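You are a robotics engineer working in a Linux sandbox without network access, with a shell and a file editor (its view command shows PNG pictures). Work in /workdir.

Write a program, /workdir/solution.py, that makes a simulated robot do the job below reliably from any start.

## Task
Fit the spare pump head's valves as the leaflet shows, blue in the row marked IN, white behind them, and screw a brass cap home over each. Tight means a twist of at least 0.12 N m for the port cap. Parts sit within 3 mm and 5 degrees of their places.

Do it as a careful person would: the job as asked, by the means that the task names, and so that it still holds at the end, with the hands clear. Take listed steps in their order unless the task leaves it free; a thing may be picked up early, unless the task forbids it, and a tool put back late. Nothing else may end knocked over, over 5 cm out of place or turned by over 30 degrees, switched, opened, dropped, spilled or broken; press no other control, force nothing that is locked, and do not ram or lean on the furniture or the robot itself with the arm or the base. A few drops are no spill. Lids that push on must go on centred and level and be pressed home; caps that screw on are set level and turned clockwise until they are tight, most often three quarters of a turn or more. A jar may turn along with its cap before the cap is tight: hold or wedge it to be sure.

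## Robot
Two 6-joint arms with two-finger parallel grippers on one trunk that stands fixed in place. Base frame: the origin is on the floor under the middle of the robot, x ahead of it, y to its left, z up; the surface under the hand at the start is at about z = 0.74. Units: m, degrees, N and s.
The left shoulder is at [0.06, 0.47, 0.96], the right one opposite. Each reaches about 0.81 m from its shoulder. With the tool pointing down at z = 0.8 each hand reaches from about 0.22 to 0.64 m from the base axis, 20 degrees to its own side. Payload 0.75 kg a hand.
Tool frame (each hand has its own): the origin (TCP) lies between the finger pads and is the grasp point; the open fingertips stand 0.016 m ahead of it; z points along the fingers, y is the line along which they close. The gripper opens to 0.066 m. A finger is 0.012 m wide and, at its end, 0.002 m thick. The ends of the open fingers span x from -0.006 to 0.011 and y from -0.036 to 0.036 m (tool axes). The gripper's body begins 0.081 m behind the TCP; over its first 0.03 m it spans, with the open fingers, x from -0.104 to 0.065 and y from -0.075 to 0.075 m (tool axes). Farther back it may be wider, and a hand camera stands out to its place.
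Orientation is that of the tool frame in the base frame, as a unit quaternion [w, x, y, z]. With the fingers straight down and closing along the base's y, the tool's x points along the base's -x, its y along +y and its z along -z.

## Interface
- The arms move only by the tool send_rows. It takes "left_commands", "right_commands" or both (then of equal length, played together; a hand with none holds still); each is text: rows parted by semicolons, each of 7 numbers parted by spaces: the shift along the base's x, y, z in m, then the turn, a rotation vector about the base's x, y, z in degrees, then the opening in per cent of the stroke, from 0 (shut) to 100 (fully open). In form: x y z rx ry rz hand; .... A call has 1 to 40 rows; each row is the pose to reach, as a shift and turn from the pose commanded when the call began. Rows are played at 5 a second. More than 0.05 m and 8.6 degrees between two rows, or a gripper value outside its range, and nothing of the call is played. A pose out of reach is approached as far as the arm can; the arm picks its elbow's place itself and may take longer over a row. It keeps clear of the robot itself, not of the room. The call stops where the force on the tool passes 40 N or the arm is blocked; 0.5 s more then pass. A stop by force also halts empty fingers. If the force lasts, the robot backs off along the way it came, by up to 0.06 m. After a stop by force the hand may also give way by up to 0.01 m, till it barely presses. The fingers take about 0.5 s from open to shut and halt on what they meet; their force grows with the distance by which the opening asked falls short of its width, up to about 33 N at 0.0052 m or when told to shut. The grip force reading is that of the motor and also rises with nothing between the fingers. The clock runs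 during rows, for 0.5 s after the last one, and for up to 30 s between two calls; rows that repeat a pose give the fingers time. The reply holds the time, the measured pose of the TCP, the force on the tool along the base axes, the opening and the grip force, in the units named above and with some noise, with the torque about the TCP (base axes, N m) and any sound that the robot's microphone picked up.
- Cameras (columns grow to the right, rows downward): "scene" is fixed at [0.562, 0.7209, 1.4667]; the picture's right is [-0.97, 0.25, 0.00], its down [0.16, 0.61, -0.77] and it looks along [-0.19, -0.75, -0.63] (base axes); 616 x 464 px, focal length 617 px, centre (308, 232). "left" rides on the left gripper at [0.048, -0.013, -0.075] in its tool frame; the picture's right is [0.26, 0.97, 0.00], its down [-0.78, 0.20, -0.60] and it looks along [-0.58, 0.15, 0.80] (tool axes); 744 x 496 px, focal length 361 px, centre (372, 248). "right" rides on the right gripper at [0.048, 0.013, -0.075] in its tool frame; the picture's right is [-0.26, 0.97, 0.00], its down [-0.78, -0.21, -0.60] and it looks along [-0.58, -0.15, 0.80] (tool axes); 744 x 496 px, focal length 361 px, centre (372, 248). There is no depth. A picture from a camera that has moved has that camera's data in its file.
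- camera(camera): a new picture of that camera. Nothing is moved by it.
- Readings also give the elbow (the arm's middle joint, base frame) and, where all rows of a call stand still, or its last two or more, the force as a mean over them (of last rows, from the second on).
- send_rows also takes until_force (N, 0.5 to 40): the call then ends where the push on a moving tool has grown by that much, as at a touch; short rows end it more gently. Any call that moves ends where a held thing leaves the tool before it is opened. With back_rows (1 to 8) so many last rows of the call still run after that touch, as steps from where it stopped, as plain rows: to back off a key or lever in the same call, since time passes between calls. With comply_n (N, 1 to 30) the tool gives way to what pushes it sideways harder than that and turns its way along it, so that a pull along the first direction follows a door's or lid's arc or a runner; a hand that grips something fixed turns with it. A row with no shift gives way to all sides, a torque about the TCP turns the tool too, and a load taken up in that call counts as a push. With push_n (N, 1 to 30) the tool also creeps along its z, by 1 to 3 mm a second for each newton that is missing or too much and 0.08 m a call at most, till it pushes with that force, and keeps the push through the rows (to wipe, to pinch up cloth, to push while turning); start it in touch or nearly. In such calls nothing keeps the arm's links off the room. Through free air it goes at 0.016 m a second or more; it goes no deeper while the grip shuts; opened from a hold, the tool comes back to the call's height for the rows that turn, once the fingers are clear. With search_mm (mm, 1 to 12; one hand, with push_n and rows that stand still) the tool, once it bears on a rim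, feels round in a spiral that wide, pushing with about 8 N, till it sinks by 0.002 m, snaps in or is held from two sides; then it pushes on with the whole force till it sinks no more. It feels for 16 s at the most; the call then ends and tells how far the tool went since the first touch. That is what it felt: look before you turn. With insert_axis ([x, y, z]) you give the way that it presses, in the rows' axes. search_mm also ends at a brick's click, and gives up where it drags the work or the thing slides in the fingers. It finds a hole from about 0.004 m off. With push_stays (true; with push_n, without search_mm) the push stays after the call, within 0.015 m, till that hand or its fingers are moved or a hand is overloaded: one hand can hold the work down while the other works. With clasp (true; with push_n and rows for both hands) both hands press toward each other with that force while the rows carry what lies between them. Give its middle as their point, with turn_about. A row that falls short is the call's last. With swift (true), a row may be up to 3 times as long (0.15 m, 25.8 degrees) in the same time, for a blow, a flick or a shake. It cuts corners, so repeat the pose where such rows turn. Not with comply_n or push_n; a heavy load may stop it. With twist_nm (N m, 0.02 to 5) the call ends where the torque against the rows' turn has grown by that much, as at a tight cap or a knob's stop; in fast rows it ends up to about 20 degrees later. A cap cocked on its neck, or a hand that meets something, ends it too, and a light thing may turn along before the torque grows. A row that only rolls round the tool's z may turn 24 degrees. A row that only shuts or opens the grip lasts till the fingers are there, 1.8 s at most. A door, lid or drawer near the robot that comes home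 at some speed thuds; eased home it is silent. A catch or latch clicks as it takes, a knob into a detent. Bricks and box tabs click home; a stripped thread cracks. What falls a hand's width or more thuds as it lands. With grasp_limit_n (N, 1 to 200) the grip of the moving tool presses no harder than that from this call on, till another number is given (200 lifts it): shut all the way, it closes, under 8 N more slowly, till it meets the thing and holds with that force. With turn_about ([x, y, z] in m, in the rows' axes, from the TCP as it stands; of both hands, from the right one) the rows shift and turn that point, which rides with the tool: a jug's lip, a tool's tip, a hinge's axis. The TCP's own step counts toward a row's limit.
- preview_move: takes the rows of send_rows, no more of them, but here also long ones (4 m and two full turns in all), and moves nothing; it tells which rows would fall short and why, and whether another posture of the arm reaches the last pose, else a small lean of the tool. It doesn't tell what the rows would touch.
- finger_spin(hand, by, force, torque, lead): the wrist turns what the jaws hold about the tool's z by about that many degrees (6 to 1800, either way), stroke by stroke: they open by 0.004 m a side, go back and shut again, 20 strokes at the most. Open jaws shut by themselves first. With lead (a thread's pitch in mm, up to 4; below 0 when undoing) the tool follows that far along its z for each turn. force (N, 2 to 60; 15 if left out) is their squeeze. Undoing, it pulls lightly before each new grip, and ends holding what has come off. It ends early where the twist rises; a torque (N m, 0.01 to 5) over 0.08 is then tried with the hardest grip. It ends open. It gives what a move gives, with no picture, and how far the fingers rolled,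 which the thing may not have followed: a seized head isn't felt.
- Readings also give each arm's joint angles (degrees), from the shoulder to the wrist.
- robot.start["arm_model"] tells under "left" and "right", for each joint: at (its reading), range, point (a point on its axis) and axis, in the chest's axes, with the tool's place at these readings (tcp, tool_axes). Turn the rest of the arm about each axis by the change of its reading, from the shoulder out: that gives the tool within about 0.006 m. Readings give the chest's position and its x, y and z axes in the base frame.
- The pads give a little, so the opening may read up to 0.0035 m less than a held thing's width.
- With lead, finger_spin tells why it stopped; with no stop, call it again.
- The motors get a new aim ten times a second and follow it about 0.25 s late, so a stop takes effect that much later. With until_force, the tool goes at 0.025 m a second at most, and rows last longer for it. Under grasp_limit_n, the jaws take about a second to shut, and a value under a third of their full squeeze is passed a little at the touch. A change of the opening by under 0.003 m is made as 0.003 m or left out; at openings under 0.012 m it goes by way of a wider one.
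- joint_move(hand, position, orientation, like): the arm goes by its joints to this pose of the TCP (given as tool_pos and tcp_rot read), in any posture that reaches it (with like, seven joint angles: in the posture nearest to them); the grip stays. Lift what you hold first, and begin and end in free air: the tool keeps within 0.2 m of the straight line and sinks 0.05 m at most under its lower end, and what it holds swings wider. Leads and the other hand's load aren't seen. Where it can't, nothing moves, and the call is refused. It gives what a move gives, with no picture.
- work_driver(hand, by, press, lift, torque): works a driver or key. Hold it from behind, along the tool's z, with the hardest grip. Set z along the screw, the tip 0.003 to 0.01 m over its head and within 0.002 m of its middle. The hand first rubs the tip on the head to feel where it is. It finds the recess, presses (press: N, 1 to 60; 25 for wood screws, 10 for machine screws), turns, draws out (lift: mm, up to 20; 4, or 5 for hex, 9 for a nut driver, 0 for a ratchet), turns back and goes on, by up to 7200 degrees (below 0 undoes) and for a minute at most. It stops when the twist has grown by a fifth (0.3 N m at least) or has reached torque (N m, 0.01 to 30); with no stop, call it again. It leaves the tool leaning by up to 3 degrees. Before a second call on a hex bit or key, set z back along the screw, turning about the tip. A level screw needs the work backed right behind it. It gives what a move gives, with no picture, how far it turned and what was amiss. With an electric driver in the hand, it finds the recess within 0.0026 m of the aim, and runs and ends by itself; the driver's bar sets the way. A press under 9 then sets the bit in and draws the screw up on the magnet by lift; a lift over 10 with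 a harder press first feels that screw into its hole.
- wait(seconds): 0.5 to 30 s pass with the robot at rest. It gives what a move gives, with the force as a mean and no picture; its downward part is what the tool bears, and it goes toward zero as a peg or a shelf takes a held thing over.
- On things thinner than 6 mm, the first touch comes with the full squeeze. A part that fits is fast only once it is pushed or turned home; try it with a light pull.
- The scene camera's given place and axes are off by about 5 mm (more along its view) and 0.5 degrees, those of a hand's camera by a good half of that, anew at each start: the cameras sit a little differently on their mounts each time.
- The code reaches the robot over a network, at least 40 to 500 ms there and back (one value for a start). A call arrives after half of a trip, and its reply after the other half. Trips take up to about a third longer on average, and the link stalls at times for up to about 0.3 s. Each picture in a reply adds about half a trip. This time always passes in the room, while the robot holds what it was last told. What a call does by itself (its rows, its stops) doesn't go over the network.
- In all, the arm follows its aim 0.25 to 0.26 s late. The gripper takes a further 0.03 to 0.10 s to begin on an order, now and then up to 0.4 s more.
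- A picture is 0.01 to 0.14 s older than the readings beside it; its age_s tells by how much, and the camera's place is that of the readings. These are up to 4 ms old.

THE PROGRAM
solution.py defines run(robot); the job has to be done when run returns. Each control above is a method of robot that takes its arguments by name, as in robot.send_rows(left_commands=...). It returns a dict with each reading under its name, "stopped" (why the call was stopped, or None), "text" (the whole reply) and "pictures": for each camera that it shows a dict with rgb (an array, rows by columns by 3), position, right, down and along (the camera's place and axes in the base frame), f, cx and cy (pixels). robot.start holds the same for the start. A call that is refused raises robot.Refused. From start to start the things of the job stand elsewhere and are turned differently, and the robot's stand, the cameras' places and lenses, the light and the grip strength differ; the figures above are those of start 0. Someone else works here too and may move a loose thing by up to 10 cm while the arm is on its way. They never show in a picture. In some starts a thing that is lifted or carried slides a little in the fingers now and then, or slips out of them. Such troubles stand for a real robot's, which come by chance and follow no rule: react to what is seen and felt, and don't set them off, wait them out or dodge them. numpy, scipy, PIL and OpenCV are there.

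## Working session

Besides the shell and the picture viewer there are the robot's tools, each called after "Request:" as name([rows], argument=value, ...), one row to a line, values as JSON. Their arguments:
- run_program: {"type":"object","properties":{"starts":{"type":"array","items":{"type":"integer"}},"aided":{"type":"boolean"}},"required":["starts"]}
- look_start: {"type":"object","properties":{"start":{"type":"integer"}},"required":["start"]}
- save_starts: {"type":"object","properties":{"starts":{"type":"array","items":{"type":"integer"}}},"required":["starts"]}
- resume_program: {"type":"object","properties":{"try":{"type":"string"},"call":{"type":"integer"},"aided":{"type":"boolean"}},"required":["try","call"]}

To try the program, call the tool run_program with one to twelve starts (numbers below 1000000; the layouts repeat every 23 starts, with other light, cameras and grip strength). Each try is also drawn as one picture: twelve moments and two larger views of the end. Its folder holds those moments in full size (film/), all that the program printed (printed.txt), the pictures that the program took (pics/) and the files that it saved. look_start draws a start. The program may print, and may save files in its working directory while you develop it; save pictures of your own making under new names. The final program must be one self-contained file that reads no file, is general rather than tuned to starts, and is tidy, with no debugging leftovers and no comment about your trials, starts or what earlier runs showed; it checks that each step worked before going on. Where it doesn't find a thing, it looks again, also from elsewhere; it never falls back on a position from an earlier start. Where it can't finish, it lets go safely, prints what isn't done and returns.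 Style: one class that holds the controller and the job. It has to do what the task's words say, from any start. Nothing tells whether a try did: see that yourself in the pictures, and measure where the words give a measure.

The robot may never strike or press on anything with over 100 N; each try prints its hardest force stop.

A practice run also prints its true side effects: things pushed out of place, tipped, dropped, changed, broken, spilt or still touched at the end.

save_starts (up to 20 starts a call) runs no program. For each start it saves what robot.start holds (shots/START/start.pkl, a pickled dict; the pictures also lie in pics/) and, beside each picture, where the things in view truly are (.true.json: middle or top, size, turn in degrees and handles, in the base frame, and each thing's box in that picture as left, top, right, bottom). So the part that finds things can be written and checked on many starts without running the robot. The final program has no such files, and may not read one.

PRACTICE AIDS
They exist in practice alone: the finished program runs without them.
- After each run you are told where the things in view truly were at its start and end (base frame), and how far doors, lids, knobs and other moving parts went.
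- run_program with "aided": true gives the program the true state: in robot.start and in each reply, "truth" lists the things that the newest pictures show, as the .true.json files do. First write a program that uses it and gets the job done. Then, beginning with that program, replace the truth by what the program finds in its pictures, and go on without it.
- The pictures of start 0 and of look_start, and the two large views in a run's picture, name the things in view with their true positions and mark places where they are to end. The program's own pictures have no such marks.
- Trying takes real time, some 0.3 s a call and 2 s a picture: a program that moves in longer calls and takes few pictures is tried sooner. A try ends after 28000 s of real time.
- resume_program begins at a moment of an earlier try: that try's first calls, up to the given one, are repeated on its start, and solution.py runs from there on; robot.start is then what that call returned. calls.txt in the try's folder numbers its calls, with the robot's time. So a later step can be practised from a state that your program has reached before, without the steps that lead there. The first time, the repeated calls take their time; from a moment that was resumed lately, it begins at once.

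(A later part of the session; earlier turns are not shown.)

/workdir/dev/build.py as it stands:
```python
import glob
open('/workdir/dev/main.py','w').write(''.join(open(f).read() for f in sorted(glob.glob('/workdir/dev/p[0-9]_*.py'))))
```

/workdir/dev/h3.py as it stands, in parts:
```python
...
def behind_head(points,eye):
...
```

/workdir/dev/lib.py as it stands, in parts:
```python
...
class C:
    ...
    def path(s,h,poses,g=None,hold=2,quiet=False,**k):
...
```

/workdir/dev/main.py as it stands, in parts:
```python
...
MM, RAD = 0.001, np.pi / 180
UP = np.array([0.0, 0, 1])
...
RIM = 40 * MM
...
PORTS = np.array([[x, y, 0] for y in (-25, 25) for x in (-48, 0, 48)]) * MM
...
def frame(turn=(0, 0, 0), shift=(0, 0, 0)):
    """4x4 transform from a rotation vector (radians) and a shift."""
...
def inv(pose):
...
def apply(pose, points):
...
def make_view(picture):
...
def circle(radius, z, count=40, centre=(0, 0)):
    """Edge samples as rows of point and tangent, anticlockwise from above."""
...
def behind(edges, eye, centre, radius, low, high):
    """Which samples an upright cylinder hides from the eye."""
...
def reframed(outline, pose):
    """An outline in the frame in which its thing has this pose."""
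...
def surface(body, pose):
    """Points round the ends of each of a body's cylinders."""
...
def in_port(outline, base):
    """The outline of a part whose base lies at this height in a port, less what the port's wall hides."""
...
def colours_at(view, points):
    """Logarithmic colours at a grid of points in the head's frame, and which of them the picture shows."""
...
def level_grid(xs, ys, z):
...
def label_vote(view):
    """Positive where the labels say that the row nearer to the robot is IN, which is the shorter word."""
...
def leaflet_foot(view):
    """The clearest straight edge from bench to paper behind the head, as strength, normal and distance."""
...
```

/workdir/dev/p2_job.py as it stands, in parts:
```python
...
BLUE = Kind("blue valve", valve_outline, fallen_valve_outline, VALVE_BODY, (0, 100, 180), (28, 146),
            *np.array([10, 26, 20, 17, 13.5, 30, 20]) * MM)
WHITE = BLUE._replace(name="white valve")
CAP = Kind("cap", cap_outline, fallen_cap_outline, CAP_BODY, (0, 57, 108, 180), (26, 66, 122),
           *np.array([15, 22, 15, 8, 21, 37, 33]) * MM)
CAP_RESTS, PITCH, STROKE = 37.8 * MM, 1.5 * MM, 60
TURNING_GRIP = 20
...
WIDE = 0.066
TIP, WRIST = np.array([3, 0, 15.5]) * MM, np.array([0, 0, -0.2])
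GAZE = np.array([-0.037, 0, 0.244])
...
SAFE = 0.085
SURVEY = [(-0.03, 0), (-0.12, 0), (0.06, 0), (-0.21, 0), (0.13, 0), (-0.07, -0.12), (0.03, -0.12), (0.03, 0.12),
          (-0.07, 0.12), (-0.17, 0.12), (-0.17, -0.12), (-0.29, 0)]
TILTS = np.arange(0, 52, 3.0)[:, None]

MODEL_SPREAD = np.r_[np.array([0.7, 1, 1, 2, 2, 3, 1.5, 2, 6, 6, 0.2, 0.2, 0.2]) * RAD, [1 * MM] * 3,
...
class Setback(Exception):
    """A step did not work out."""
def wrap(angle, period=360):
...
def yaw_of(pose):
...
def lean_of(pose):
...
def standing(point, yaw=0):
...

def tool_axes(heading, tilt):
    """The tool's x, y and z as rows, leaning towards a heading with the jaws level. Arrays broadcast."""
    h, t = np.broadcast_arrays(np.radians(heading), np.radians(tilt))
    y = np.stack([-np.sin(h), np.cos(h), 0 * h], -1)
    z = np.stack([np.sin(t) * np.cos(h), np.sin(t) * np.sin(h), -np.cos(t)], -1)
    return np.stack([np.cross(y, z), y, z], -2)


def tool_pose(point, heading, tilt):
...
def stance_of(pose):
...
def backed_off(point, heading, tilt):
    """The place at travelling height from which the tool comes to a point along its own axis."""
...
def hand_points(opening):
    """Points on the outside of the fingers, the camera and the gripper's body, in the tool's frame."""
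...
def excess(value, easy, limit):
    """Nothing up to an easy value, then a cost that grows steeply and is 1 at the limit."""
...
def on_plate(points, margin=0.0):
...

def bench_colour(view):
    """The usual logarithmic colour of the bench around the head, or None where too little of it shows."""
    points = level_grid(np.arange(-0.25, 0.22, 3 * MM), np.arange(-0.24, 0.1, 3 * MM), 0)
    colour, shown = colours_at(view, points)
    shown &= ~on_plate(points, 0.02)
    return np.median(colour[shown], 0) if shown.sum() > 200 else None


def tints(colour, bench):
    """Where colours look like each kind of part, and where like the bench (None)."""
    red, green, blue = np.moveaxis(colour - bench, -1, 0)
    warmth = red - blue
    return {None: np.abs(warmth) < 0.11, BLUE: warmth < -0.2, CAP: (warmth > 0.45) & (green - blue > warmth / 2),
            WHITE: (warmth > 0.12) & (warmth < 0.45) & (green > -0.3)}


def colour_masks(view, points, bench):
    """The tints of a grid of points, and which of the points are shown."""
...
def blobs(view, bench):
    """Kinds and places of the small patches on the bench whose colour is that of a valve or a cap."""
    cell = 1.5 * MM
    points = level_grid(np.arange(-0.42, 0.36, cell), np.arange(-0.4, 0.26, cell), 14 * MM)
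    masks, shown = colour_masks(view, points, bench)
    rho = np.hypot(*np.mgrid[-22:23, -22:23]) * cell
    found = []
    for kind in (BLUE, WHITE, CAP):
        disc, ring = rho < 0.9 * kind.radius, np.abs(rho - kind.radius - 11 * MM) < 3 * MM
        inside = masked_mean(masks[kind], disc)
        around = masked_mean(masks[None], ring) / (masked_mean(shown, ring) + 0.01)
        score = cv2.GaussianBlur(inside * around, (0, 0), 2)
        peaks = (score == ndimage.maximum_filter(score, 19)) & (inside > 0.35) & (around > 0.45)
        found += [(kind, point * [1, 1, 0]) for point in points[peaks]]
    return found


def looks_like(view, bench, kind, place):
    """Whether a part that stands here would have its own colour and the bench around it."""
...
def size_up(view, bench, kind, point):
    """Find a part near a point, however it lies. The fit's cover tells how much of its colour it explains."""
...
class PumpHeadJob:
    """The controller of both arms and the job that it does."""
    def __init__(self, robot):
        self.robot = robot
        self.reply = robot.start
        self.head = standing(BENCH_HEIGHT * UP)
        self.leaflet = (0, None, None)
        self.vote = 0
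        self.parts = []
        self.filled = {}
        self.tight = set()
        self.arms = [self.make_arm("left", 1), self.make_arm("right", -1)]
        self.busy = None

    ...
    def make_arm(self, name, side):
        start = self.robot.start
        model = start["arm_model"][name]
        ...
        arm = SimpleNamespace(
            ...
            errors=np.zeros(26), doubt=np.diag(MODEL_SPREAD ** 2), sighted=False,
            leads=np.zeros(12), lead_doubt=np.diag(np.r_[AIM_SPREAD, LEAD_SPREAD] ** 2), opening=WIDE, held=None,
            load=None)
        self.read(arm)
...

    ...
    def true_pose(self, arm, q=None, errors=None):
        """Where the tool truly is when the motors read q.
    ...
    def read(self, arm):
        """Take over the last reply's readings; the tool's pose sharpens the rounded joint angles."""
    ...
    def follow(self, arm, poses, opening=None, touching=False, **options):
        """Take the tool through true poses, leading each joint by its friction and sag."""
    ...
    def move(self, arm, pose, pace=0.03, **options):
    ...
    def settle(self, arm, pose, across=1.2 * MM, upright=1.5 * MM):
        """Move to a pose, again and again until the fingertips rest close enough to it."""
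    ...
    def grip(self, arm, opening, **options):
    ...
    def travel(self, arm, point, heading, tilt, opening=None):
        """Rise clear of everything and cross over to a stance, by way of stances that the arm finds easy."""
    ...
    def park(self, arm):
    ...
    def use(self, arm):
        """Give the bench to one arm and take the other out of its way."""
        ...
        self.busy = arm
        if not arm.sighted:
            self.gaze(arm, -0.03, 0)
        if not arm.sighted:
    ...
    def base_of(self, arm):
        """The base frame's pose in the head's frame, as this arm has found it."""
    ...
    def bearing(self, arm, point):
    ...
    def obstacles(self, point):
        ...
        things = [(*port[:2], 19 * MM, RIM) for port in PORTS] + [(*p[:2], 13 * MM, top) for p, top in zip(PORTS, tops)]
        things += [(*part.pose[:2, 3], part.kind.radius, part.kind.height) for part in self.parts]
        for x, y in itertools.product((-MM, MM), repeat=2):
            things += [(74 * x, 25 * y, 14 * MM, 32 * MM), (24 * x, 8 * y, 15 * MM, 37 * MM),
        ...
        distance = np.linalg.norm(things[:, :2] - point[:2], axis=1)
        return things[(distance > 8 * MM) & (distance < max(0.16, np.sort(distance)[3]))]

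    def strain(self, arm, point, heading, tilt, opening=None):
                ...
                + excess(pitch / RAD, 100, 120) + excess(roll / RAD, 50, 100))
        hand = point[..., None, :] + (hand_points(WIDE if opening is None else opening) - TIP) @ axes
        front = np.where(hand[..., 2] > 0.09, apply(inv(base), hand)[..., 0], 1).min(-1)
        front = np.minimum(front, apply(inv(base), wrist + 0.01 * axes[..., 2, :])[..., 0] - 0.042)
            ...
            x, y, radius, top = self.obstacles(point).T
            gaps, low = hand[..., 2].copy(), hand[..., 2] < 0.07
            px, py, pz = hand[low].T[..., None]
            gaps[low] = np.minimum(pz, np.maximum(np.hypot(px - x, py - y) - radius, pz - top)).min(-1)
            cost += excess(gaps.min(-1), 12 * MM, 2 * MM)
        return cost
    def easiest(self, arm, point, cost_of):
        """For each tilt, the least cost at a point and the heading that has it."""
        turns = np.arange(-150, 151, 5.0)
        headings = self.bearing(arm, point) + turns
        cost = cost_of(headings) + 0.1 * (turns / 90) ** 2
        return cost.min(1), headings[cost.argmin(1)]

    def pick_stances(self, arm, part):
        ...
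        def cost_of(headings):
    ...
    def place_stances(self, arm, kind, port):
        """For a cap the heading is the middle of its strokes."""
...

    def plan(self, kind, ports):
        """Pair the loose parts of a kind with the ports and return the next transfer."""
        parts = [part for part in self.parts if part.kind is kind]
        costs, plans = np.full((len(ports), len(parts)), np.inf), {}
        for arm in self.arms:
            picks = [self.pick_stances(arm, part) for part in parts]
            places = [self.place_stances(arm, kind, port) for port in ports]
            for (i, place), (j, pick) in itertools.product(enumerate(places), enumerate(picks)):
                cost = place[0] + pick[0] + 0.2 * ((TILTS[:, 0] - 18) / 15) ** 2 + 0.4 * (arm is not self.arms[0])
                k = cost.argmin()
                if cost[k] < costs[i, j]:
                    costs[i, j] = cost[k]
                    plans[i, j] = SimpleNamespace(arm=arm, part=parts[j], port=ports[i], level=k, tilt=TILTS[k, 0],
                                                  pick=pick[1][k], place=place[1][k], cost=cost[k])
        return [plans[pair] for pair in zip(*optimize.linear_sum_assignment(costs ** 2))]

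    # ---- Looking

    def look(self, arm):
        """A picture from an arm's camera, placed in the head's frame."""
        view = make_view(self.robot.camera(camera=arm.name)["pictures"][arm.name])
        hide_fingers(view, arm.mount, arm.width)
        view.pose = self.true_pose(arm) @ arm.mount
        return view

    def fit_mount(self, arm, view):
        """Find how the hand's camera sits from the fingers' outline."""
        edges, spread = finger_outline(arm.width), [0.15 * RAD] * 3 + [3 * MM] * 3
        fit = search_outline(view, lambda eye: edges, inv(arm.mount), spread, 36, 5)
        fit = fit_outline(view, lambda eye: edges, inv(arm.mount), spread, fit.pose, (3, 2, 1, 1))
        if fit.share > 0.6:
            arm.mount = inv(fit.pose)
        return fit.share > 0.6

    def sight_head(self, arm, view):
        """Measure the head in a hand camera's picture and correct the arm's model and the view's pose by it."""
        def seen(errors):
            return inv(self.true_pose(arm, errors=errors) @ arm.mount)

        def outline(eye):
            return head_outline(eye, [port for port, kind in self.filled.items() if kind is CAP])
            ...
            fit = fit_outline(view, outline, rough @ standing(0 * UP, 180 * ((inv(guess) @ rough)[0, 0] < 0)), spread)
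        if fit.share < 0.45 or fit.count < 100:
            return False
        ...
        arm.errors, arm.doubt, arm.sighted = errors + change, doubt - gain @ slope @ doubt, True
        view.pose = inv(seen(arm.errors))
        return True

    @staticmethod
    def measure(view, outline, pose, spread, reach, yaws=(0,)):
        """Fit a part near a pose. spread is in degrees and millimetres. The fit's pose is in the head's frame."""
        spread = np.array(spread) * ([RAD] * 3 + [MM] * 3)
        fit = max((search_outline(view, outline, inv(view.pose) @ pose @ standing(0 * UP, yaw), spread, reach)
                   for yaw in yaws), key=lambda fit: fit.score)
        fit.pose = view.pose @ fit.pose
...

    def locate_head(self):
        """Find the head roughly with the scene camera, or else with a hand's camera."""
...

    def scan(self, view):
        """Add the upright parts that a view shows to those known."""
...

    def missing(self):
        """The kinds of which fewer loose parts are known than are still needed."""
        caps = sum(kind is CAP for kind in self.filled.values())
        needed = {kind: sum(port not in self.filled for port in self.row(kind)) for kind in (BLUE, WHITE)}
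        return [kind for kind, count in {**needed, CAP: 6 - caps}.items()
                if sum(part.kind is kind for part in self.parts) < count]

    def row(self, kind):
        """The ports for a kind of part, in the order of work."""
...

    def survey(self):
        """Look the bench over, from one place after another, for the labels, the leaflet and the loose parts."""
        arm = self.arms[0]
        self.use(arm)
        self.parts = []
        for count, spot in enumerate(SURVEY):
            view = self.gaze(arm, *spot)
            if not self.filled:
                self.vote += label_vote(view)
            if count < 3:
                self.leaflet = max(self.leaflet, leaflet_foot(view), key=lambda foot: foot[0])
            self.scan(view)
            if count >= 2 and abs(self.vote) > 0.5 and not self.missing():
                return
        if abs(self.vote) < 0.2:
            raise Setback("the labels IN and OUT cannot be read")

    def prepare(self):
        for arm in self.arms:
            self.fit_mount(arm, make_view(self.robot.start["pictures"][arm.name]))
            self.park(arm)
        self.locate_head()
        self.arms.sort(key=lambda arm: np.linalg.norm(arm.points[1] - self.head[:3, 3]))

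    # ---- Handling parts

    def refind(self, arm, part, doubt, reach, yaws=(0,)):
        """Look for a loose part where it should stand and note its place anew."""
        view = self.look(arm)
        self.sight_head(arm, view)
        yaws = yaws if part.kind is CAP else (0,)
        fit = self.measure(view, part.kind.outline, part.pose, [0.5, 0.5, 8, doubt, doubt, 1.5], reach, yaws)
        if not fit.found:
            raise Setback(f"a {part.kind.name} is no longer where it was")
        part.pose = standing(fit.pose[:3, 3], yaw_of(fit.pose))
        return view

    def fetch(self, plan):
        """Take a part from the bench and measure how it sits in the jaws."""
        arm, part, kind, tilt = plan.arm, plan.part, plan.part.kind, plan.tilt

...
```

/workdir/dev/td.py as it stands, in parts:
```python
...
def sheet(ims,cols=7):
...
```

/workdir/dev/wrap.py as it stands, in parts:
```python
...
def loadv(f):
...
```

```bash
cd /workdir && python3 - <<'EOF'
p='dev/p2_job.py'; s=open(p).read()
def swap(a,b,new):
    global s
    i=s.index(a); j=s.index(b,i) if b else len(s); s=s[:i]+new+s[j:]
def rep(a,b):
    global s
    assert s.count(a)==1,(a,s.count(a)); s=s.replace(a,b)

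rep('''TILTS = np.arange(0, 52, 3.0)[:, None]
''','''TILTS, ALL_TILTS = np.arange(0, 52, 3.0)[:, None], np.arange(-39, 58, 3.0)[:, None]
TURNS = np.arange(-150, 151, 5.0)
CELL, CLUTTER_HEIGHT = 3 * MM, 22 * MM
MAP = level_grid(np.arange(-0.42, 0.36, CELL), np.arange(-0.4, 0.26, CELL), 0)
PATIENCE = 12
''')
rep('''def tool_axes(heading, tilt):''','''def middle_of(part):
    return apply(part.pose, part.kind.height / 2 * UP)


def near(point, others, distance):
    return any(np.linalg.norm(point[:2] - other[:2]) < distance for other in others)


def tool_axes(heading, tilt):''')
rep('''def bench_colour(view):''','''def behind_head(points, eye):
    """Which points of a grid the pump head, with all its caps on, may hide from the eye."""
    hidden = [behind(points.reshape(-1, 3), eye, port, 26 * MM, 0, 56 * MM) for port in PORTS]
    return np.any(hidden, 0).reshape(points.shape[:-1]) | on_plate(points, 5 * MM)


def cell_of(points):
    """The rows and columns of the map in which points lie."""
    index = np.clip(np.round((points[..., :2] - MAP[0, 0, :2]) / CELL), 0, np.array(MAP.shape[1::-1]) - 1).astype(int)
    return index[..., 1], index[..., 0]


def morph(mask, operation, radius):
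    disc = cv2.getStructuringElement(cv2.MORPH_ELLIPSE, (2 * round(radius / CELL) + 1,) * 2)
    return cv2.morphologyEx(mask.astype(np.uint8), operation, disc) > 0


def bench_colour(view):''')
rep('''    return {None: np.abs(warmth) < 0.11, BLUE: warmth < -0.2, CAP: (warmth > 0.45) & (green - blue > warmth / 2),
            WHITE: (warmth > 0.12) & (warmth < 0.45) & (green > -0.3)}''','''    return {None: (np.abs(warmth) < 0.11) & (red < 0.4), BLUE: warmth < -0.2,
            WHITE: (warmth > 0.12) & (warmth < 0.45) & (green > -0.3),
            CAP: (warmth > 0.45) & (green - blue > warmth / 2)}''')
rep('''    """Kinds and places of the small patches on the bench whose colour is that of a valve or a cap."""''',
    '''    """Score, kind and place of each small patch on the bench whose colour is that of a valve or a cap."""''')
rep('''        found += [(kind, point * [1, 1, 0]) for point in points[peaks]]
    return found
''','''        found += [(value, kind, point) for value, point in zip(score[peaks], points[peaks])]
    return found


def blobs_on_head(view, before, bench, filled):
    """Like blobs, for what lies on the head, was not there in an earlier view from the same place, and is not fitted."""
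    cell = 1.5 * MM
    points = level_grid(np.arange(-0.13, 0.13, cell), np.arange(-0.11, 0.11, cell), 34 * MM)
    (colour, shown), (earlier, known) = colours_at(view, points), colours_at(before, points)
    change = cv2.GaussianBlur(colour - earlier, (0, 0), 1.5)
    fresh = shown & known & (np.abs(change - np.median(change, (0, 1))).max(2) > 0.2)
    for port, kind in filled.items():
        fresh &= ~behind(points.reshape(-1, 3), view.pose[:3, 3], PORTS[port], kind.radius + 3 * MM, 34 * MM,
                         kind.seat + kind.height + 4 * MM).reshape(fresh.shape)
    masks, found = tints(colour, bench), []
    for kind in (BLUE, WHITE, CAP):
        score = cv2.GaussianBlur((masks[kind] & fresh).astype(np.float32), (0, 0), 0.5 * kind.radius / cell)
        peaks = (score == ndimage.maximum_filter(score, 19)) & (score > 0.25)
        found += [(value, kind, point) for value, point in zip(score[peaks], points[peaks])]
    return found
''')
rep('''        self.parts = []
        self.filled = {}
        self.tight = set()
''','''        self.first_views = []
        self.seen, self.bare = np.zeros((2, *MAP.shape[:2]), bool)
        self.ground, self.clearance = self.bare, np.ones(MAP.shape[:2])
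        self.parts = []
        self.doubted = []
        self.filled = {}
        self.tight = set()
        self.pending = None
        self.patience = PATIENCE
''')
rep('''opening=WIDE, held=None,
            load=None)''','''opening=WIDE, held=None,
            load=None, bench=None)''')
swap('''        if not arm.sighted:
            self.gaze(arm, -0.03, 0)''','''        if not arm.sighted:
            raise Setback(f"the {arm.name} hand's''','''        for spot in SURVEY[:5]:
            if not arm.sighted:
                self.gaze(arm, *spot)
''')
rep('''        things += [(*part.pose[:2, 3], part.kind.radius, part.kind.height) for part in self.parts]
''','''        for part in self.parts:
            (x, y, z), margin = middle_of(part), 0 if part.ready else 4 * MM
            things.append((x, y, part.kind.radius + margin, z + part.kind.height / 2 + margin))
''')
rep('''things[(distance > 8 * MM) &''','''things[(distance > 12 * MM) &''')
rep('''        hand = point[..., None, :] + (hand_points(WIDE if opening is None else opening) - TIP) @ axes
''','''        shape = hand_points(WIDE if opening is None else opening)
        hand = point[..., None, :] + (shape - TIP) @ axes
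''')
swap('''            gaps, low = hand[..., 2].copy()''','''            cost += excess(gaps.min(-1), 12''','''            gaps, low = hand[..., 2] + 0.2 * np.maximum(shape[:, 2] + 0.03, 0), hand[..., 2] < 0.07
            px, py, pz = hand[low].T
            things = np.maximum(np.hypot(px[:, None] - x, py[:, None] - y) - radius, pz[:, None] - top).min(-1)
            clutter = np.maximum(self.clearance[cell_of(hand[low])], pz - CLUTTER_HEIGHT)
            gaps[low] = np.minimum(gaps[low], np.minimum(things, clutter))
''')
rep('''        turns = np.arange(-150, 151, 5.0)
        headings = self.bearing(arm, point) + turns
        cost = cost_of(headings) + 0.1 * (turns / 90) ** 2
''','''        headings = self.bearing(arm, point) + TURNS
        cost = cost_of(headings) + 0.1 * (TURNS / 90) ** 2
''')
swap('''    def plan(self, kind, ports):''','''    # ---- Looking''','''    def plan(self, kind, ports):
        """Pair the loose parts of a kind with the ports. Returns a transfer for each pair."""
        parts = [part for part in self.parts if part.kind is kind]
        costs, plans = np.full((len(ports), len(parts)), np.inf), {}
        for arm in self.arms:
            picks = [self.pick_stances(arm, part) for part in parts]
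            places = [self.place_stances(arm, kind, port) for port in ports]
            for (i, place), (j, pick) in itertools.product(enumerate(places), enumerate(picks)):
                cost = place[0] + pick[0] + 0.2 * ((TILTS[:, 0] - 18) / 15) ** 2 + 0.4 * (arm is not self.arms[0])
                k = cost.argmin()
                if cost[k] < costs[i, j]:
                    costs[i, j] = cost[k]
                    plans[i, j] = SimpleNamespace(arm=arm, part=parts[j], port=ports[i], level=k, tilt=TILTS[k, 0],
                                                  pick=pick[1][k], place=place[1][k], cost=cost[k])
        return [plans[pair] for pair in zip(*optimize.linear_sum_assignment(np.minimum(costs, 1e3) ** 2))]

    def free_spots(self, arm):
        """A few places on the bare bench that have room round them and are in easy reach."""
        room = ndimage.distance_transform_edt(np.pad(self.bare & self.ground, 1))[1:-1, 1:-1] * CELL
        for part in self.parts:
            room = np.minimum(room, np.linalg.norm((MAP - middle_of(part))[..., :2], axis=-1) - part.kind.radius)
        own, main = (np.linalg.norm((MAP - apply(self.base_of(each), each.points[1]))[..., :2], axis=-1)
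                     for each in (arm, self.arms[0]))
        worth = np.minimum(room, 0.025 + room / 4) - 0.08 * np.abs(own - 0.47) - np.maximum(main - 0.6, 0)
        spots = []
        for _ in range(6):
            spots.append(MAP[np.unravel_index(worth.argmax(), worth.shape)])
            worth[np.linalg.norm(MAP - spots[-1], axis=-1) < 0.05] = -np.inf
        return [spot for spot in spots if room[cell_of(spot)] > 0.028] or spots[:1]

    def landings(self, arm, kind, pitches):
        """The best way to stand a part on the bench, for each pitch that it may have while the tool is upright.

        A part that cannot be stood up in one go is left with its top towards the arm, which suits the next go.
        Returns the costs and the stances.
        """
        spots = self.free_spots(arm)
        headings = np.array([self.bearing(arm, spot) + TURNS for spot in spots])
        strain = np.array([self.strain(arm, spot + (kind.waist - 2 * MM) * UP, turns, ALL_TILTS, kind.opening + 7 * MM)
                           for spot, turns in zip(spots, headings)])
        pitch = wrap(np.reshape(pitches, (-1, 1, 1, 1)) - ALL_TILTS)
        rest = np.digitize(np.abs(pitch), kind.tips)
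        cost = (2 * strain + 0.1 * (TURNS / 90) ** 2 + (ALL_TILTS / 70) ** 2
                + ((np.abs(pitch) - np.take(kind.rests, rest)) / np.where(rest, 60, 25)) ** 2
                + (rest > 0) * (1.5 + 1.5 * rest + 0.5 * np.sign(pitch) * np.cos(TURNS * RAD)))
        cost = cost.reshape(len(pitch), -1)
        best = zip(*np.unravel_index(cost.argmin(1), strain.shape))
        return cost.min(1), [(spots[i], headings[i, k], ALL_TILTS[j, 0]) for i, j, k in best]

    def plan_shift(self, arm, part):
        """The best way for an arm to take a part, however it lies, so as to stand it on a free spot."""
        kind, waist = part.kind, apply(part.pose, part.kind.waist * UP)
        headings = self.bearing(arm, waist) + TURNS
        backwards, aside, down = (tool_axes(headings, 0) @ part.pose[:3, 2]).T
        strain = (self.strain(arm, waist - 2 * MM * UP, headings, ALL_TILTS, kind.opening + 7 * MM)
                  + 0.5 * self.strain(arm, backed_off(waist, headings, ALL_TILTS), headings, ALL_TILTS))
        pitches = np.round(np.arctan2(-backwards, -down) / RAD / 3) * 3 + ALL_TILTS
        choices = np.unique(pitches)
        cost = (2 * strain + (aside / (9 * RAD)) ** 2 + 0.1 * (TURNS / 90) ** 2 + (ALL_TILTS / 70) ** 2
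                + self.landings(arm, kind, choices)[0][np.searchsorted(choices, pitches)])
        i, j = np.unravel_index(cost.argmin(), cost.shape)
        return SimpleNamespace(arm=arm, heading=headings[j], tilt=ALL_TILTS[i, 0], strain=strain[i, j],
                               cost=cost[i, j] + 0.8 * (arm is not self.arms[0]))

''')
rep('''        if fit.share < 0.45 or fit.count < 100:''','''        if fit.share < 0.45 or fit.count < (100 if arm.sighted else 300):''')
rep('''        view.pose = inv(seen(arm.errors))
        return True
''','''        view.pose = inv(seen(arm.errors))
        return True

    def observe(self, arm):
        """A picture from an arm's camera, with the arm's model corrected by it where it shows the head."""
        view = self.look(arm)
        self.sight_head(arm, view)
        return view
''')
rep('''    def locate_head(self):''','''    def measure_about(self, view, outline, pose, pivot, spread, reach):
        """Like measure, with the spread given in the frame of a pivot."""
        local = inv(pivot) @ pose
        fit = self.measure(view, reframed(outline, local), pivot, spread, reach)
        fit.pose = fit.pose @ local
        return fit

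    def locate_head(self):''')
swap('''    def scan(self, view):''','''    def missing(self):''','''    def chart(self, view, bench):
        """Note where the bench is bare, where it is ground that parts may lie on, and how far any clutter is."""
        masks, shown = colour_masks(view, MAP, bench)
        shown &= ~behind_head(MAP, view.pose[:3, 3])
        self.seen = self.seen | shown
        self.bare = self.bare | morph(morph(masks[None] & shown, cv2.MORPH_CLOSE, CELL), cv2.MORPH_OPEN, 2 * CELL)
        self.ground = morph(self.bare | on_plate(MAP), cv2.MORPH_CLOSE, 20 * MM)
        _, normal, distance = self.leaflet
        if normal is not None:
            self.ground &= MAP @ normal < distance
        clutter = morph(self.seen & ~self.ground, cv2.MORPH_OPEN, 9 * MM)
        self.clearance = ndimage.distance_transform_edt(~clutter) * CELL

    def scan(self, view, bench):
        """Add the upright parts that a view shows to those known. Returns the patches that remain unexplained."""
        _, normal, distance = self.leaflet
        unexplained = []
        for score, kind, point in blobs(view, bench):
            known = near(point, [middle_of(part) for part in self.parts if part.kind is kind or not part.ready], 14 * MM)
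            if known or on_plate(point) or (normal is not None and point @ normal > distance):
                continue
            fit = self.measure(view, kind.outline, standing(point * [1, 1, 0]), [0.5, 0.5, 10, 6, 6, 1.5], 8,
                               (0, 20, 40) if kind is CAP else (0,))
            place = fit.pose[:3, 3]
            if behind_head(point[None], view.pose[:3, 3])[0] and self.filled or near(place, self.doubted, 12 * MM):
                fit.found = False
            if fit.found and looks_like(view, bench, kind, place):
                self.parts = [part for part in self.parts if not near(place, [middle_of(part)], 18 * MM)]
                self.parts.append(SimpleNamespace(kind=kind, pose=standing(place, yaw_of(fit.pose)), ready=True))
            else:
                unexplained.append((score, kind, point))
        return unexplained

    def gaze(self, arm, along, across):
        """Look from well above at a spot that lies so far beyond and beside the head, as seen from the shoulder."""
        spot = apply(standing(0 * UP, self.bearing(arm, 0 * UP)), [along, across, 0])
        heading = self.bearing(arm, spot)
        points = spot - (GAZE - TIP) @ tool_axes(heading, TILTS[:, 0])
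        k = (self.strain(arm, points, heading, TILTS[:, 0]) + 0.2 * (TILTS[:, 0] / 20) ** 2).argmin()
        self.travel(arm, points[k], heading, TILTS[k, 0], WIDE)
        view = self.observe(arm)
        if (bench := bench_colour(view)) is not None:
            arm.bench = bench
        return view

    def hover(self, point):
        """Bring a hand's camera close above a point. Returns the arm, or None where neither gets there."""
        stances = []
        for arm in self.arms:
            cost, headings = self.easiest(arm, point, lambda turns: self.strain(
                arm, backed_off(point, turns, TILTS), turns, TILTS) + 0.2 * (TILTS / 20) ** 2)
            k = cost.argmin()
            stances.append((cost[k] + (arm is not self.busy), arm, headings[k], TILTS[k, 0]))
        cost, arm, heading, tilt = min(stances, key=lambda stance: stance[0])
        if cost > 4:
            return None
        self.use(arm)
        self.travel(arm, backed_off(point, heading, tilt), heading, tilt, WIDE)
        return arm

    def examine(self, arm, view, part):
        """Find out from a close view how a part lies. Forgets the part where it is not there."""
        kind, eye = part.kind, view.pose[:3, 3]
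        fit = size_up(view, arm.bench, kind, middle_of(part))
        self.parts = [other for other in self.parts if other is not part]
        if fit.share < 0.38 or fit.cover < 0.15:
            self.doubted.append(middle_of(part))
            return False
        part.pose, low = fit.pose, surface(kind.body, fit.pose)[..., 2].min()
        if low < (4 * MM if on_plate(middle_of(part)) else 9 * MM):
            sight = middle_of(part) - eye
            part.pose, low = frame(shift=-sight * low / sight[2]) @ part.pose, 0
        part.ready = low == 0 and lean_of(part.pose) < 20
        if part.ready:
            part.pose = standing(middle_of(part) * [1, 1, 0], yaw_of(part.pose))
        self.parts = [other for other in self.parts if not near(middle_of(part), [middle_of(other)], 12 * MM)] + [part]
        return True

    def follow_up(self, patches, visited):
        """Look closely at unexplained patches for as long as parts of their colour are missing."""
        for _, kind, point in sorted(patches, key=lambda patch: -patch[0]):
            taken = visited + [middle_of(part) for part in self.parts]
            if kind in self.missing() and self.ground[cell_of(point)] and not near(point, taken, 16 * MM):
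                visited.append(point)
                if arm := self.hover(point):
                    part = SimpleNamespace(kind=kind, pose=standing(point - kind.height / 2 * UP), ready=False)
                    self.examine(arm, self.observe(arm), part)

''')
swap('''    def survey(self):''',None,'''    def survey(self):
        """Look the bench over, from one place after another, for the labels, the leaflet and the loose parts."""
        arm, patches, visited, again = self.arms[0], [], [], len(self.first_views) == 3
        self.parts = [part for part in self.parts if not part.ready]
        self.seen, self.bare = np.zeros((2, *MAP.shape[:2]), bool)
        for count, spot in enumerate(SURVEY):
            self.use(arm)
            view = self.gaze(arm, *np.add(spot, (count > 2) * 0.03 * wrap(PATIENCE - self.patience, 3)))
            if not self.filled:
                self.vote += label_vote(view)
            if count == len(self.first_views) < 3:
                self.first_views.append(view)
                self.leaflet = max(self.leaflet, leaflet_foot(view), key=lambda foot: foot[0])
            elif count < len(self.first_views):
                patches += blobs_on_head(view, self.first_views[count], arm.bench, self.filled)
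            self.chart(view, arm.bench)
            patches += self.scan(view, arm.bench)
            if count >= 2 and again:
                self.follow_up(patches, visited)
            if count >= 2 and abs(self.vote) > 0.5 and not self.missing():
                return
        if abs(self.vote) < 0.2:
            raise Setback("the labels IN and OUT cannot be read")

    def prepare(self):
        for arm in self.arms:
            self.fit_mount(arm, make_view(self.robot.start["pictures"][arm.name]))
            self.park(arm)
        self.locate_head()
        self.arms.sort(key=lambda arm: np.linalg.norm(arm.points[1] - self.head[:3, 3]))

    # ---- Taking parts and putting them down

    def refind(self, view, part, doubt, reach, yaws=(0,), height=1.0):
        """Look for an upright part where it should stand and note its place anew. Returns how well it fits."""
        fit = self.measure(view, part.kind.outline, part.pose, [0.5, 0.5, 8, doubt, doubt, height], reach,
                           yaws if part.kind is CAP else (0,))
        if fit.found:
            part.pose = standing(fit.pose[:3, 3], yaw_of(fit.pose))
        return fit.share * fit.found

    def take(self, arm, part):
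        """Note that a part is in the jaws and how it sits there."""
        self.parts = [other for other in self.parts if other is not part]
        arm.load, arm.held = part, inv(self.true_pose(arm)) @ part.pose
        arm.taken = (arm.width, arm.held)

    def fetch(self, plan):
        """Take an upright part from the bench."""
        arm, part, kind, tilt = plan.arm, plan.part, plan.part.kind, plan.tilt

        def grasp():
            part.pose[2, 3] = 0
            return part.pose[:3, 3] + kind.hold * UP

        self.use(arm)
        self.travel(arm, backed_off(grasp(), plan.pick, tilt), plan.pick, tilt, kind.opening)
        view = self.observe(arm)
        if self.refind(view, part, 6, 30, (0, 20, 40)) < 0.6 and not (self.examine(arm, view, part) and part.ready):
            raise Setback(f"a {kind.name} does not stand where it did")
        self.scan(view, arm.bench)
        heading = self.pick_stances(arm, part)[1][plan.level]
        if abs(heading - plan.pick) > 12:
            self.travel(arm, backed_off(grasp(), heading, tilt), heading, tilt)
        self.move(arm, tool_pose(grasp() + 3 * MM * UP, heading, tilt), 0.02)
        if not self.refind(self.observe(arm), part, 3, 16):
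            raise Setback(f"a {kind.name} has moved")
        self.settle(arm, tool_pose(part.pose[:3, 3] + kind.hold * UP, heading, tilt), upright=1 * MM)
        self.grip(arm, 0, grasp_limit_n=200)
        part.pose = standing(part.pose[:3, 3], heading)
        if abs(arm.width - kind.width) > 2.5 * MM or not self.refind(self.observe(arm), part, 3, 12, height=0.5):
            raise Setback(f"the jaws did not close squarely on a {kind.name}")
        self.take(arm, part)

    def seize(self, part, plan):
        """Take a part by its waist, however it lies."""
        arm, kind, heading, tilt = plan.arm, part.kind, plan.heading, plan.tilt
        along = tool_axes(heading, tilt)[2]

        def grasp():
            waist = apply(part.pose, kind.waist * UP)
            floor = RIM if waist[2] > 32 * MM else 8 * MM * on_plate(waist)
            point = waist + 4.5 * MM * along
            return np.r_[point[:2], max(point[2], floor + (1.5 + 5 * abs(np.sin(tilt * RAD))) * MM)]

        def track(doubt, reach):
            pivot = standing(middle_of(part), heading)
            fit = self.measure_about(self.observe(arm), kind.fallen, part.pose, pivot, [8, 3, 6, doubt, doubt, 1], reach)
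            if fit.share > 0.4:
                part.pose = fit.pose

        self.use(arm)
        self.travel(arm, backed_off(grasp(), heading, tilt), heading, tilt, kind.opening + 7 * MM)
        track(4, 20)
        self.move(arm, tool_pose(grasp() - 12 * MM * along, heading, tilt), 0.02)
        track(3, 16)
        self.settle(arm, tool_pose(grasp(), heading, tilt))
        self.grip(arm, 0, grasp_limit_n=200)
        if arm.width < kind.width - 3 * MM:
            raise Setback(f"the jaws missed a {kind.name}")
        track(3, 16)
        self.take(arm, part)

    def set_down(self, arm):
        """Put the held part on a free spot of the bench, as upright as the arm can get it, and draw back."""
        part, axis = arm.load, (tool_pose(0 * UP, 0, 0) @ arm.held)[:3, 2]
        spot, heading, tilt = self.landings(arm, part.kind, [np.arctan2(axis[0], axis[2]) / RAD])[1][0]
        tool = tool_pose(0 * UP, heading, tilt)
        lowest = min(surface(part.kind.body, tool @ arm.held)[..., 2].min(), apply(tool, hand_points(0))[:, 2].min())
        self.travel(arm, spot + (12 * MM - lowest) * UP, heading, tilt)
        self.observe(arm)
        self.move(arm, tool_pose(spot - (2 * MM + lowest) * UP, heading, tilt), 0.003, touching=True)
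        self.grip(arm, part.kind.opening + 7 * MM)
        part.pose, part.ready, arm.load = self.true_pose(arm) @ arm.held, False, None
        self.parts.append(part)
        self.move(arm, tool_pose(backed_off(spot, heading, tilt), heading, tilt))

    def shift(self, part):
        """Move a part that has fallen over, or stands badly, to a free spot."""
        self.patience -= 1
        plan = min((self.plan_shift(arm, part) for arm in self.arms), key=lambda plan: plan.cost)
        if plan.strain > 6:
            raise Setback(f"a {part.kind.name} lies where the hands cannot take it")
        self.seize(part, plan)
        self.set_down(plan.arm)

    def rescue(self, part):
        """Look at a part that may have fallen over, and set it right if it has."""
        arm = self.hover(middle_of(part))
        if arm is None or not self.examine(arm, self.observe(arm), part):
            self.parts = [other for other in self.parts if other is not part]
            raise Setback(f"a {part.kind.name} is not where it was left")
        if not part.ready:
            self.shift(part)

    # ---- Fitting parts

    @staticmethod
    def carrying(arm, base, heading):
        """The tool's pose that has the held part upright with its base at a point."""
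        tool = inv(arm.held)
        return standing(base, heading - stance_of(tool)[1]) @ tool

    def check_hold(self, arm):
        """Sight the head and measure the held part again, which may have slid down or swung about the fingertips."""
        kind, view, tool = arm.load.kind, self.observe(arm), self.true_pose(arm)
        pivot = standing(*stance_of(self.true_pose(arm))[:2])
        firm, slid = (self.measure_about(view, kind.outline, tool @ arm.held, pivot, spread, reach) for spread, reach in
                      (([0.3, 0.5, 0.3, 0.3, 0.3, 0.3], 3), ([0.7, 3, 0.7, 0.6, 0.4, 3], 24)))
        if slid.score > firm.score + 12:
            arm.held = inv(tool) @ slid.pose
        width, held = arm.taken
        if max(firm.share, slid.share) < 0.35 or abs(arm.width - width) > 2.5 * MM or lean_of(inv(held) @ arm.held) > 10:
            raise Setback(f"a {kind.name} is no longer held as it was")

    def fit_valve(self, plan):
        """Lower the held valve into its pocket and let go just above the floor, with the fingertips above the rim."""
        arm, kind, port, heading = plan.arm, plan.part.kind, PORTS[plan.port], plan.place
        for outwards in np.array([-0.6, -0.6, -1.8, 0.6, -2.8]) * MM:
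            spot = apply(standing(port, self.bearing(arm, port)), [outwards, 0, 0])
            self.raise_over(arm, spot + (RIM + 12 * MM) * UP, heading)
            self.settle(arm, self.carrying(arm, spot + (RIM + 3 * MM) * UP, heading), upright=3 * MM)
            corner = apply(inv(arm.held), hand_points(kind.width))[:, 2].min()
            depth = np.clip(RIM + 1.5 * MM - corner, kind.seat + 2 * MM, kind.seat + 6 * MM)
            self.move(arm, self.carrying(arm, spot + depth * UP, heading), 0.005, touching=True)
            if (self.true_pose(arm) @ arm.held)[2, 3] < kind.seat + 7.5 * MM:
                self.grip(arm, kind.width + 5 * MM)
                arm.load = None
                return
        raise Setback(f"a {kind.name} does not go into its pocket")

    def raise_over(self, arm, base, heading):
        """Bring the held part's base to a point above a port and check the hold."""
        pose = self.carrying(arm, base, heading)
        if near(apply(self.true_pose(arm), TIP), [apply(pose, TIP)], 10 * MM):
            self.move(arm, pose, 0.008)
        else:
            self.travel(arm, *stance_of(pose))
        self.check_hold(arm)

    def check_valve(self, plan):
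        """See whether a valve sits on the floor of its pocket; one that stands proud is pressed down."""
        arm, kind, port, heading, tilt = plan.arm, plan.part.kind, PORTS[plan.port], plan.place, plan.tilt
        for height in np.array([5, 12, -2]) * MM:
            self.travel(arm, backed_off(port + (RIM + height) * UP, heading, min(tilt, 27)), heading, tilt,
                        max(arm.opening, kind.width + 5 * MM))
            fit = self.measure(self.observe(arm), in_port(kind.outline, kind.seat), standing(port + kind.seat * UP),
                               [3, 3, 0.1, 0.7, 0.7, 4], 20)
            if fit.found and abs(fit.pose[2, 3] - kind.seat) < 2.5 * MM:
                self.filled[plan.port], self.patience = kind, PATIENCE
                return True
            if fit.found and fit.pose[2, 3] > kind.seat:
                top = apply(standing(port, heading), [3 * MM, 0, kind.seat + kind.height])
                self.travel(arm, top + 18 * MM * UP, heading, tilt, 0)
                self.move(arm, tool_pose(top, heading, tilt), 0.003, touching=True)
        return False

    def sweep(self, arm, plan, height, start, end):
        """Tool poses that turn about a port from one angle of the stroke to another, clockwise as it grows."""
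        angles = np.linspace(start, end, int(abs(end - start) / 7.6) + 2)[1:]
        return [self.carrying(arm, PORTS[plan.port] + height * UP, plan.place + STROKE / 2 - angle) for angle in angles]

    def set_cap(self, plan):
        """Set the held cap level on its port, over the valve's top, and give it the first stroke."""
        arm, heading = plan.arm, plan.place + STROKE / 2
        for outwards in np.array([-0.3, -0.8, 0.8, -1.8, 1.8, -2.8, 2.8, 0]) * MM:
            spot = apply(standing(PORTS[plan.port], heading), [outwards, 0, 0])
            self.raise_over(arm, spot + (RIM + 15 * MM) * UP, heading)
            self.settle(arm, self.carrying(arm, spot + (RIM + 9 * MM) * UP, heading), 0.9 * MM, 2 * MM)
            self.move(arm, self.carrying(arm, spot + (CAP_RESTS - 3 * MM) * UP, heading), 0.003, touching=True)
            if arm.width > 5 * MM and (self.true_pose(arm) @ arm.held)[2, 3] < CAP_RESTS + 1.3 * MM:
                arm.load, self.filled[plan.port] = None, CAP
                self.follow(arm, self.sweep(arm, plan, CAP_RESTS - 4 * MM, 0, STROKE), touching=True, twist_nm=0.25)
                return
        raise Setback("a cap does not go into its port")

    def measure_cap(self, arm, plan, height):
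        """The height of a level cap on a port and the angle of the stroke at which the jaws meet its flats."""
        pose = standing(PORTS[plan.port] + height * UP, plan.place + STROKE / 2)
        fit = self.measure(self.observe(arm), in_port(cap_outline, height), pose, [1.5, 1.5, 8, 0.5, 0.5, 2], 8,
                           (0, 20, 40))
        if fit.share > 0.42 and lean_of(fit.pose) < 4:
            return fit.pose[2, 3], (yaw_of(pose) - yaw_of(fit.pose) + 15) % 60 - 15
        return None

    def screw(self, plan):
        """Turn a cap stroke by stroke until it is down on the rim and has stopped the hand in two strokes running."""
        arm, height, angle, binds, unseen = plan.arm, CAP_RESTS, STROKE, 0, 0
        arm.held = inv(tool_pose(CAP.hold * UP, 0, plan.tilt))
        if arm.opening > 0:
            self.use(arm)
            self.travel(arm, PORTS[plan.port] + (height + CAP.hold) * UP, plan.place - STROKE / 2, plan.tilt, CAP.opening)
        for stroke in range(45):
            self.follow(arm, self.sweep(arm, plan, height, angle, 0), CAP.opening)
            angle = 0
            if binds or unseen or stroke % 4 == 0:
                found = self.measure_cap(arm, plan, height)
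                unseen = 0 if found else unseen + 1
                if unseen == 3:
                    break
                height, phase = found or (height, 0)
                if found and binds >= 2 and height < CAP.seat + 0.9 * MM:
                    self.tight.add(plan.port)
                    self.patience = PATIENCE
                    return
                if abs(phase) > 5:
                    self.follow(arm, self.sweep(arm, plan, height, 0, phase))
                    angle = phase
            press = 3 * MM if height > CAP_RESTS - 0.6 * MM else 1 * MM
            step, end, bound = 20 if height < CAP.seat + 0.7 * MM else 2 * STROKE, max(STROKE, angle + 25), False
            while angle < end and not bound:
                start, angle = angle, min(angle + step, end)
                stop = self.follow(arm, self.sweep(arm, plan, height - press, start, angle), 0, touching=True,
                                   twist_nm=0.25, grasp_limit_n=TURNING_GRIP)
                bound = bool(stop) or arm.width > 22.3 * MM
                height = max(height - PITCH * (angle - start) / 360, CAP.seat)
            binds = binds + 1 if bound else 0
            angle = wrap(plan.place + STROKE / 2 - stance_of(self.true_pose(arm))[1])
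        if height > CAP_RESTS - 1 * MM:
            self.filled[plan.port] = BLUE if plan.port in self.row(BLUE) else WHITE
        raise Setback("a cap does not screw down level and tight")

    # ---- The job

    def transfer(self, kind, ports):
        plans = self.plan(kind, ports)
        if not plans:
            self.patience -= 3
            raise Setback(f"a {kind.name} is missing")
        plan = plans[0] if kind is CAP else max(plans, key=lambda plan: plan.cost)
        if plan.cost > 4 and self.patience > PATIENCE / 2:
            self.shift(plan.part)
            return
        if plan.cost > 10:
            raise Setback(f"a {kind.name} stands where the hands cannot take it")
        self.fetch(plan)
        self.pending = plan
        if kind is CAP:
            self.set_cap(plan)
            self.screw(plan)
        else:
            self.fit_valve(plan)
            if not self.check_valve(plan):
                raise Setback(f"a {kind.name} does not sit in its pocket")
        self.pending = None

    def let_go(self, arm):
        """Empty a hand without dropping anything, and draw it back."""
        self.grip(arm, arm.opening)
        if arm.load is not None and arm.width > 5 * MM:
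            self.set_down(arm)
        arm.load = None
        if arm.opening < arm.width - 1 * MM:
            self.grip(arm, arm.width + 6 * MM)
        point, heading, tilt = stance_of(self.true_pose(arm))
        self.move(arm, tool_pose(np.r_[point[:2], max(point[2], SAFE)], heading, tilt), touching=True)

    def resume(self):
        """Take up the work after a setback: a cap may be half screwed on, and a lost valve may have gone home."""
        arm, plan = self.busy, self.pending
        at_port = plan is not None and near(apply(self.true_pose(arm), TIP), [PORTS[plan.port]], 0.03)
        self.let_go(arm)
        if plan is not None and self.filled.get(plan.port) is CAP:
            self.grip(arm, CAP.opening)
            self.screw(plan)
        elif at_port and plan.part.kind is not CAP:
            self.check_valve(plan)
        self.pending = None

    def work(self):
        if self.busy is None:
            self.prepare()
        else:
            self.resume()
        if len(self.tight) < 6:
            self.survey()
        while len(self.tight) < 6 and self.patience > 0:
            fallen = [part for part in self.parts if not part.ready]
            if fallen:
                self.rescue(fallen[0])
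            else:
                self.transfer(*self.jobs_left()[0])

    def jobs_left(self):
        """Each kind of part that is still to be fitted, in the leaflet's order, with the ports that lack it."""
        jobs = [(kind, [port for port in self.row(kind) if port not in self.filled]) for kind in (BLUE, WHITE)]
        jobs.append((CAP, [port for port in self.row(CAP) if self.filled.get(port) is not CAP]))
        return [(kind, ports) for kind, ports in jobs if ports]

    def withdraw(self):
        self.let_go(self.busy)
        self.park(self.busy)

    def attempt(self, step):
        """Run a step. Returns whether it went through."""
        try:
            step()
        except (Setback, self.robot.Refused) as trouble:
            print(f"Setback: {trouble}.")
            self.patience -= 1
            return False
        return True

    def run(self):
        while len(self.tight) < 6 and self.patience > 0:
            self.attempt(self.work)
        for _ in range(3):
            if self.busy is None or self.attempt(self.withdraw):
                break
        left = [f"{len(ports)} x {kind.name} to fit" for kind, ports in self.jobs_left()]
        if len(self.tight) < 6:
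            print("Not done:", ", ".join(left + [f"{6 - len(self.tight)} x cap to tighten."]))
        else:
            print("All six valves are fitted and all six caps are tight.")


def run(robot):
    PumpHeadJob(robot).run()
''')
swap('''    def missing(self):''','''    def row(self, kind):''','''    def missing(self):
        """The kinds of which fewer loose parts are known than are still needed."""
        return [kind for kind, ports in self.jobs_left() if sum(part.kind is kind for part in self.parts) < len(ports)]

''')
rep("load=None, bench=None)","load=None, taken=None, bench=None)")
open(p,'w').write(s)
EOF
python3 dev/build.py; python3 -c "import sys; sys.path.insert(0,'dev'); import main"; awk 'length>120{print FILENAME": "FNR": "length}' dev/main.py; wc -l dev/main.py
cat > dev/plan_test2.py <<'EOF'
"""offline: charts from real survey views, nominal plan costs, and simulated rescues of random fallen parts"""
from td import *
from mont import load; from truth import things
import time
def job(run):
    s=int(run.split('start')[1]); j=PumpHeadJob(SimpleNamespace(start=load(s)))
    V=[loadv(f'runs/{run}/v{n:03d}.pkl') for n in (2,3,4)]; j.head=V[0].d['head']
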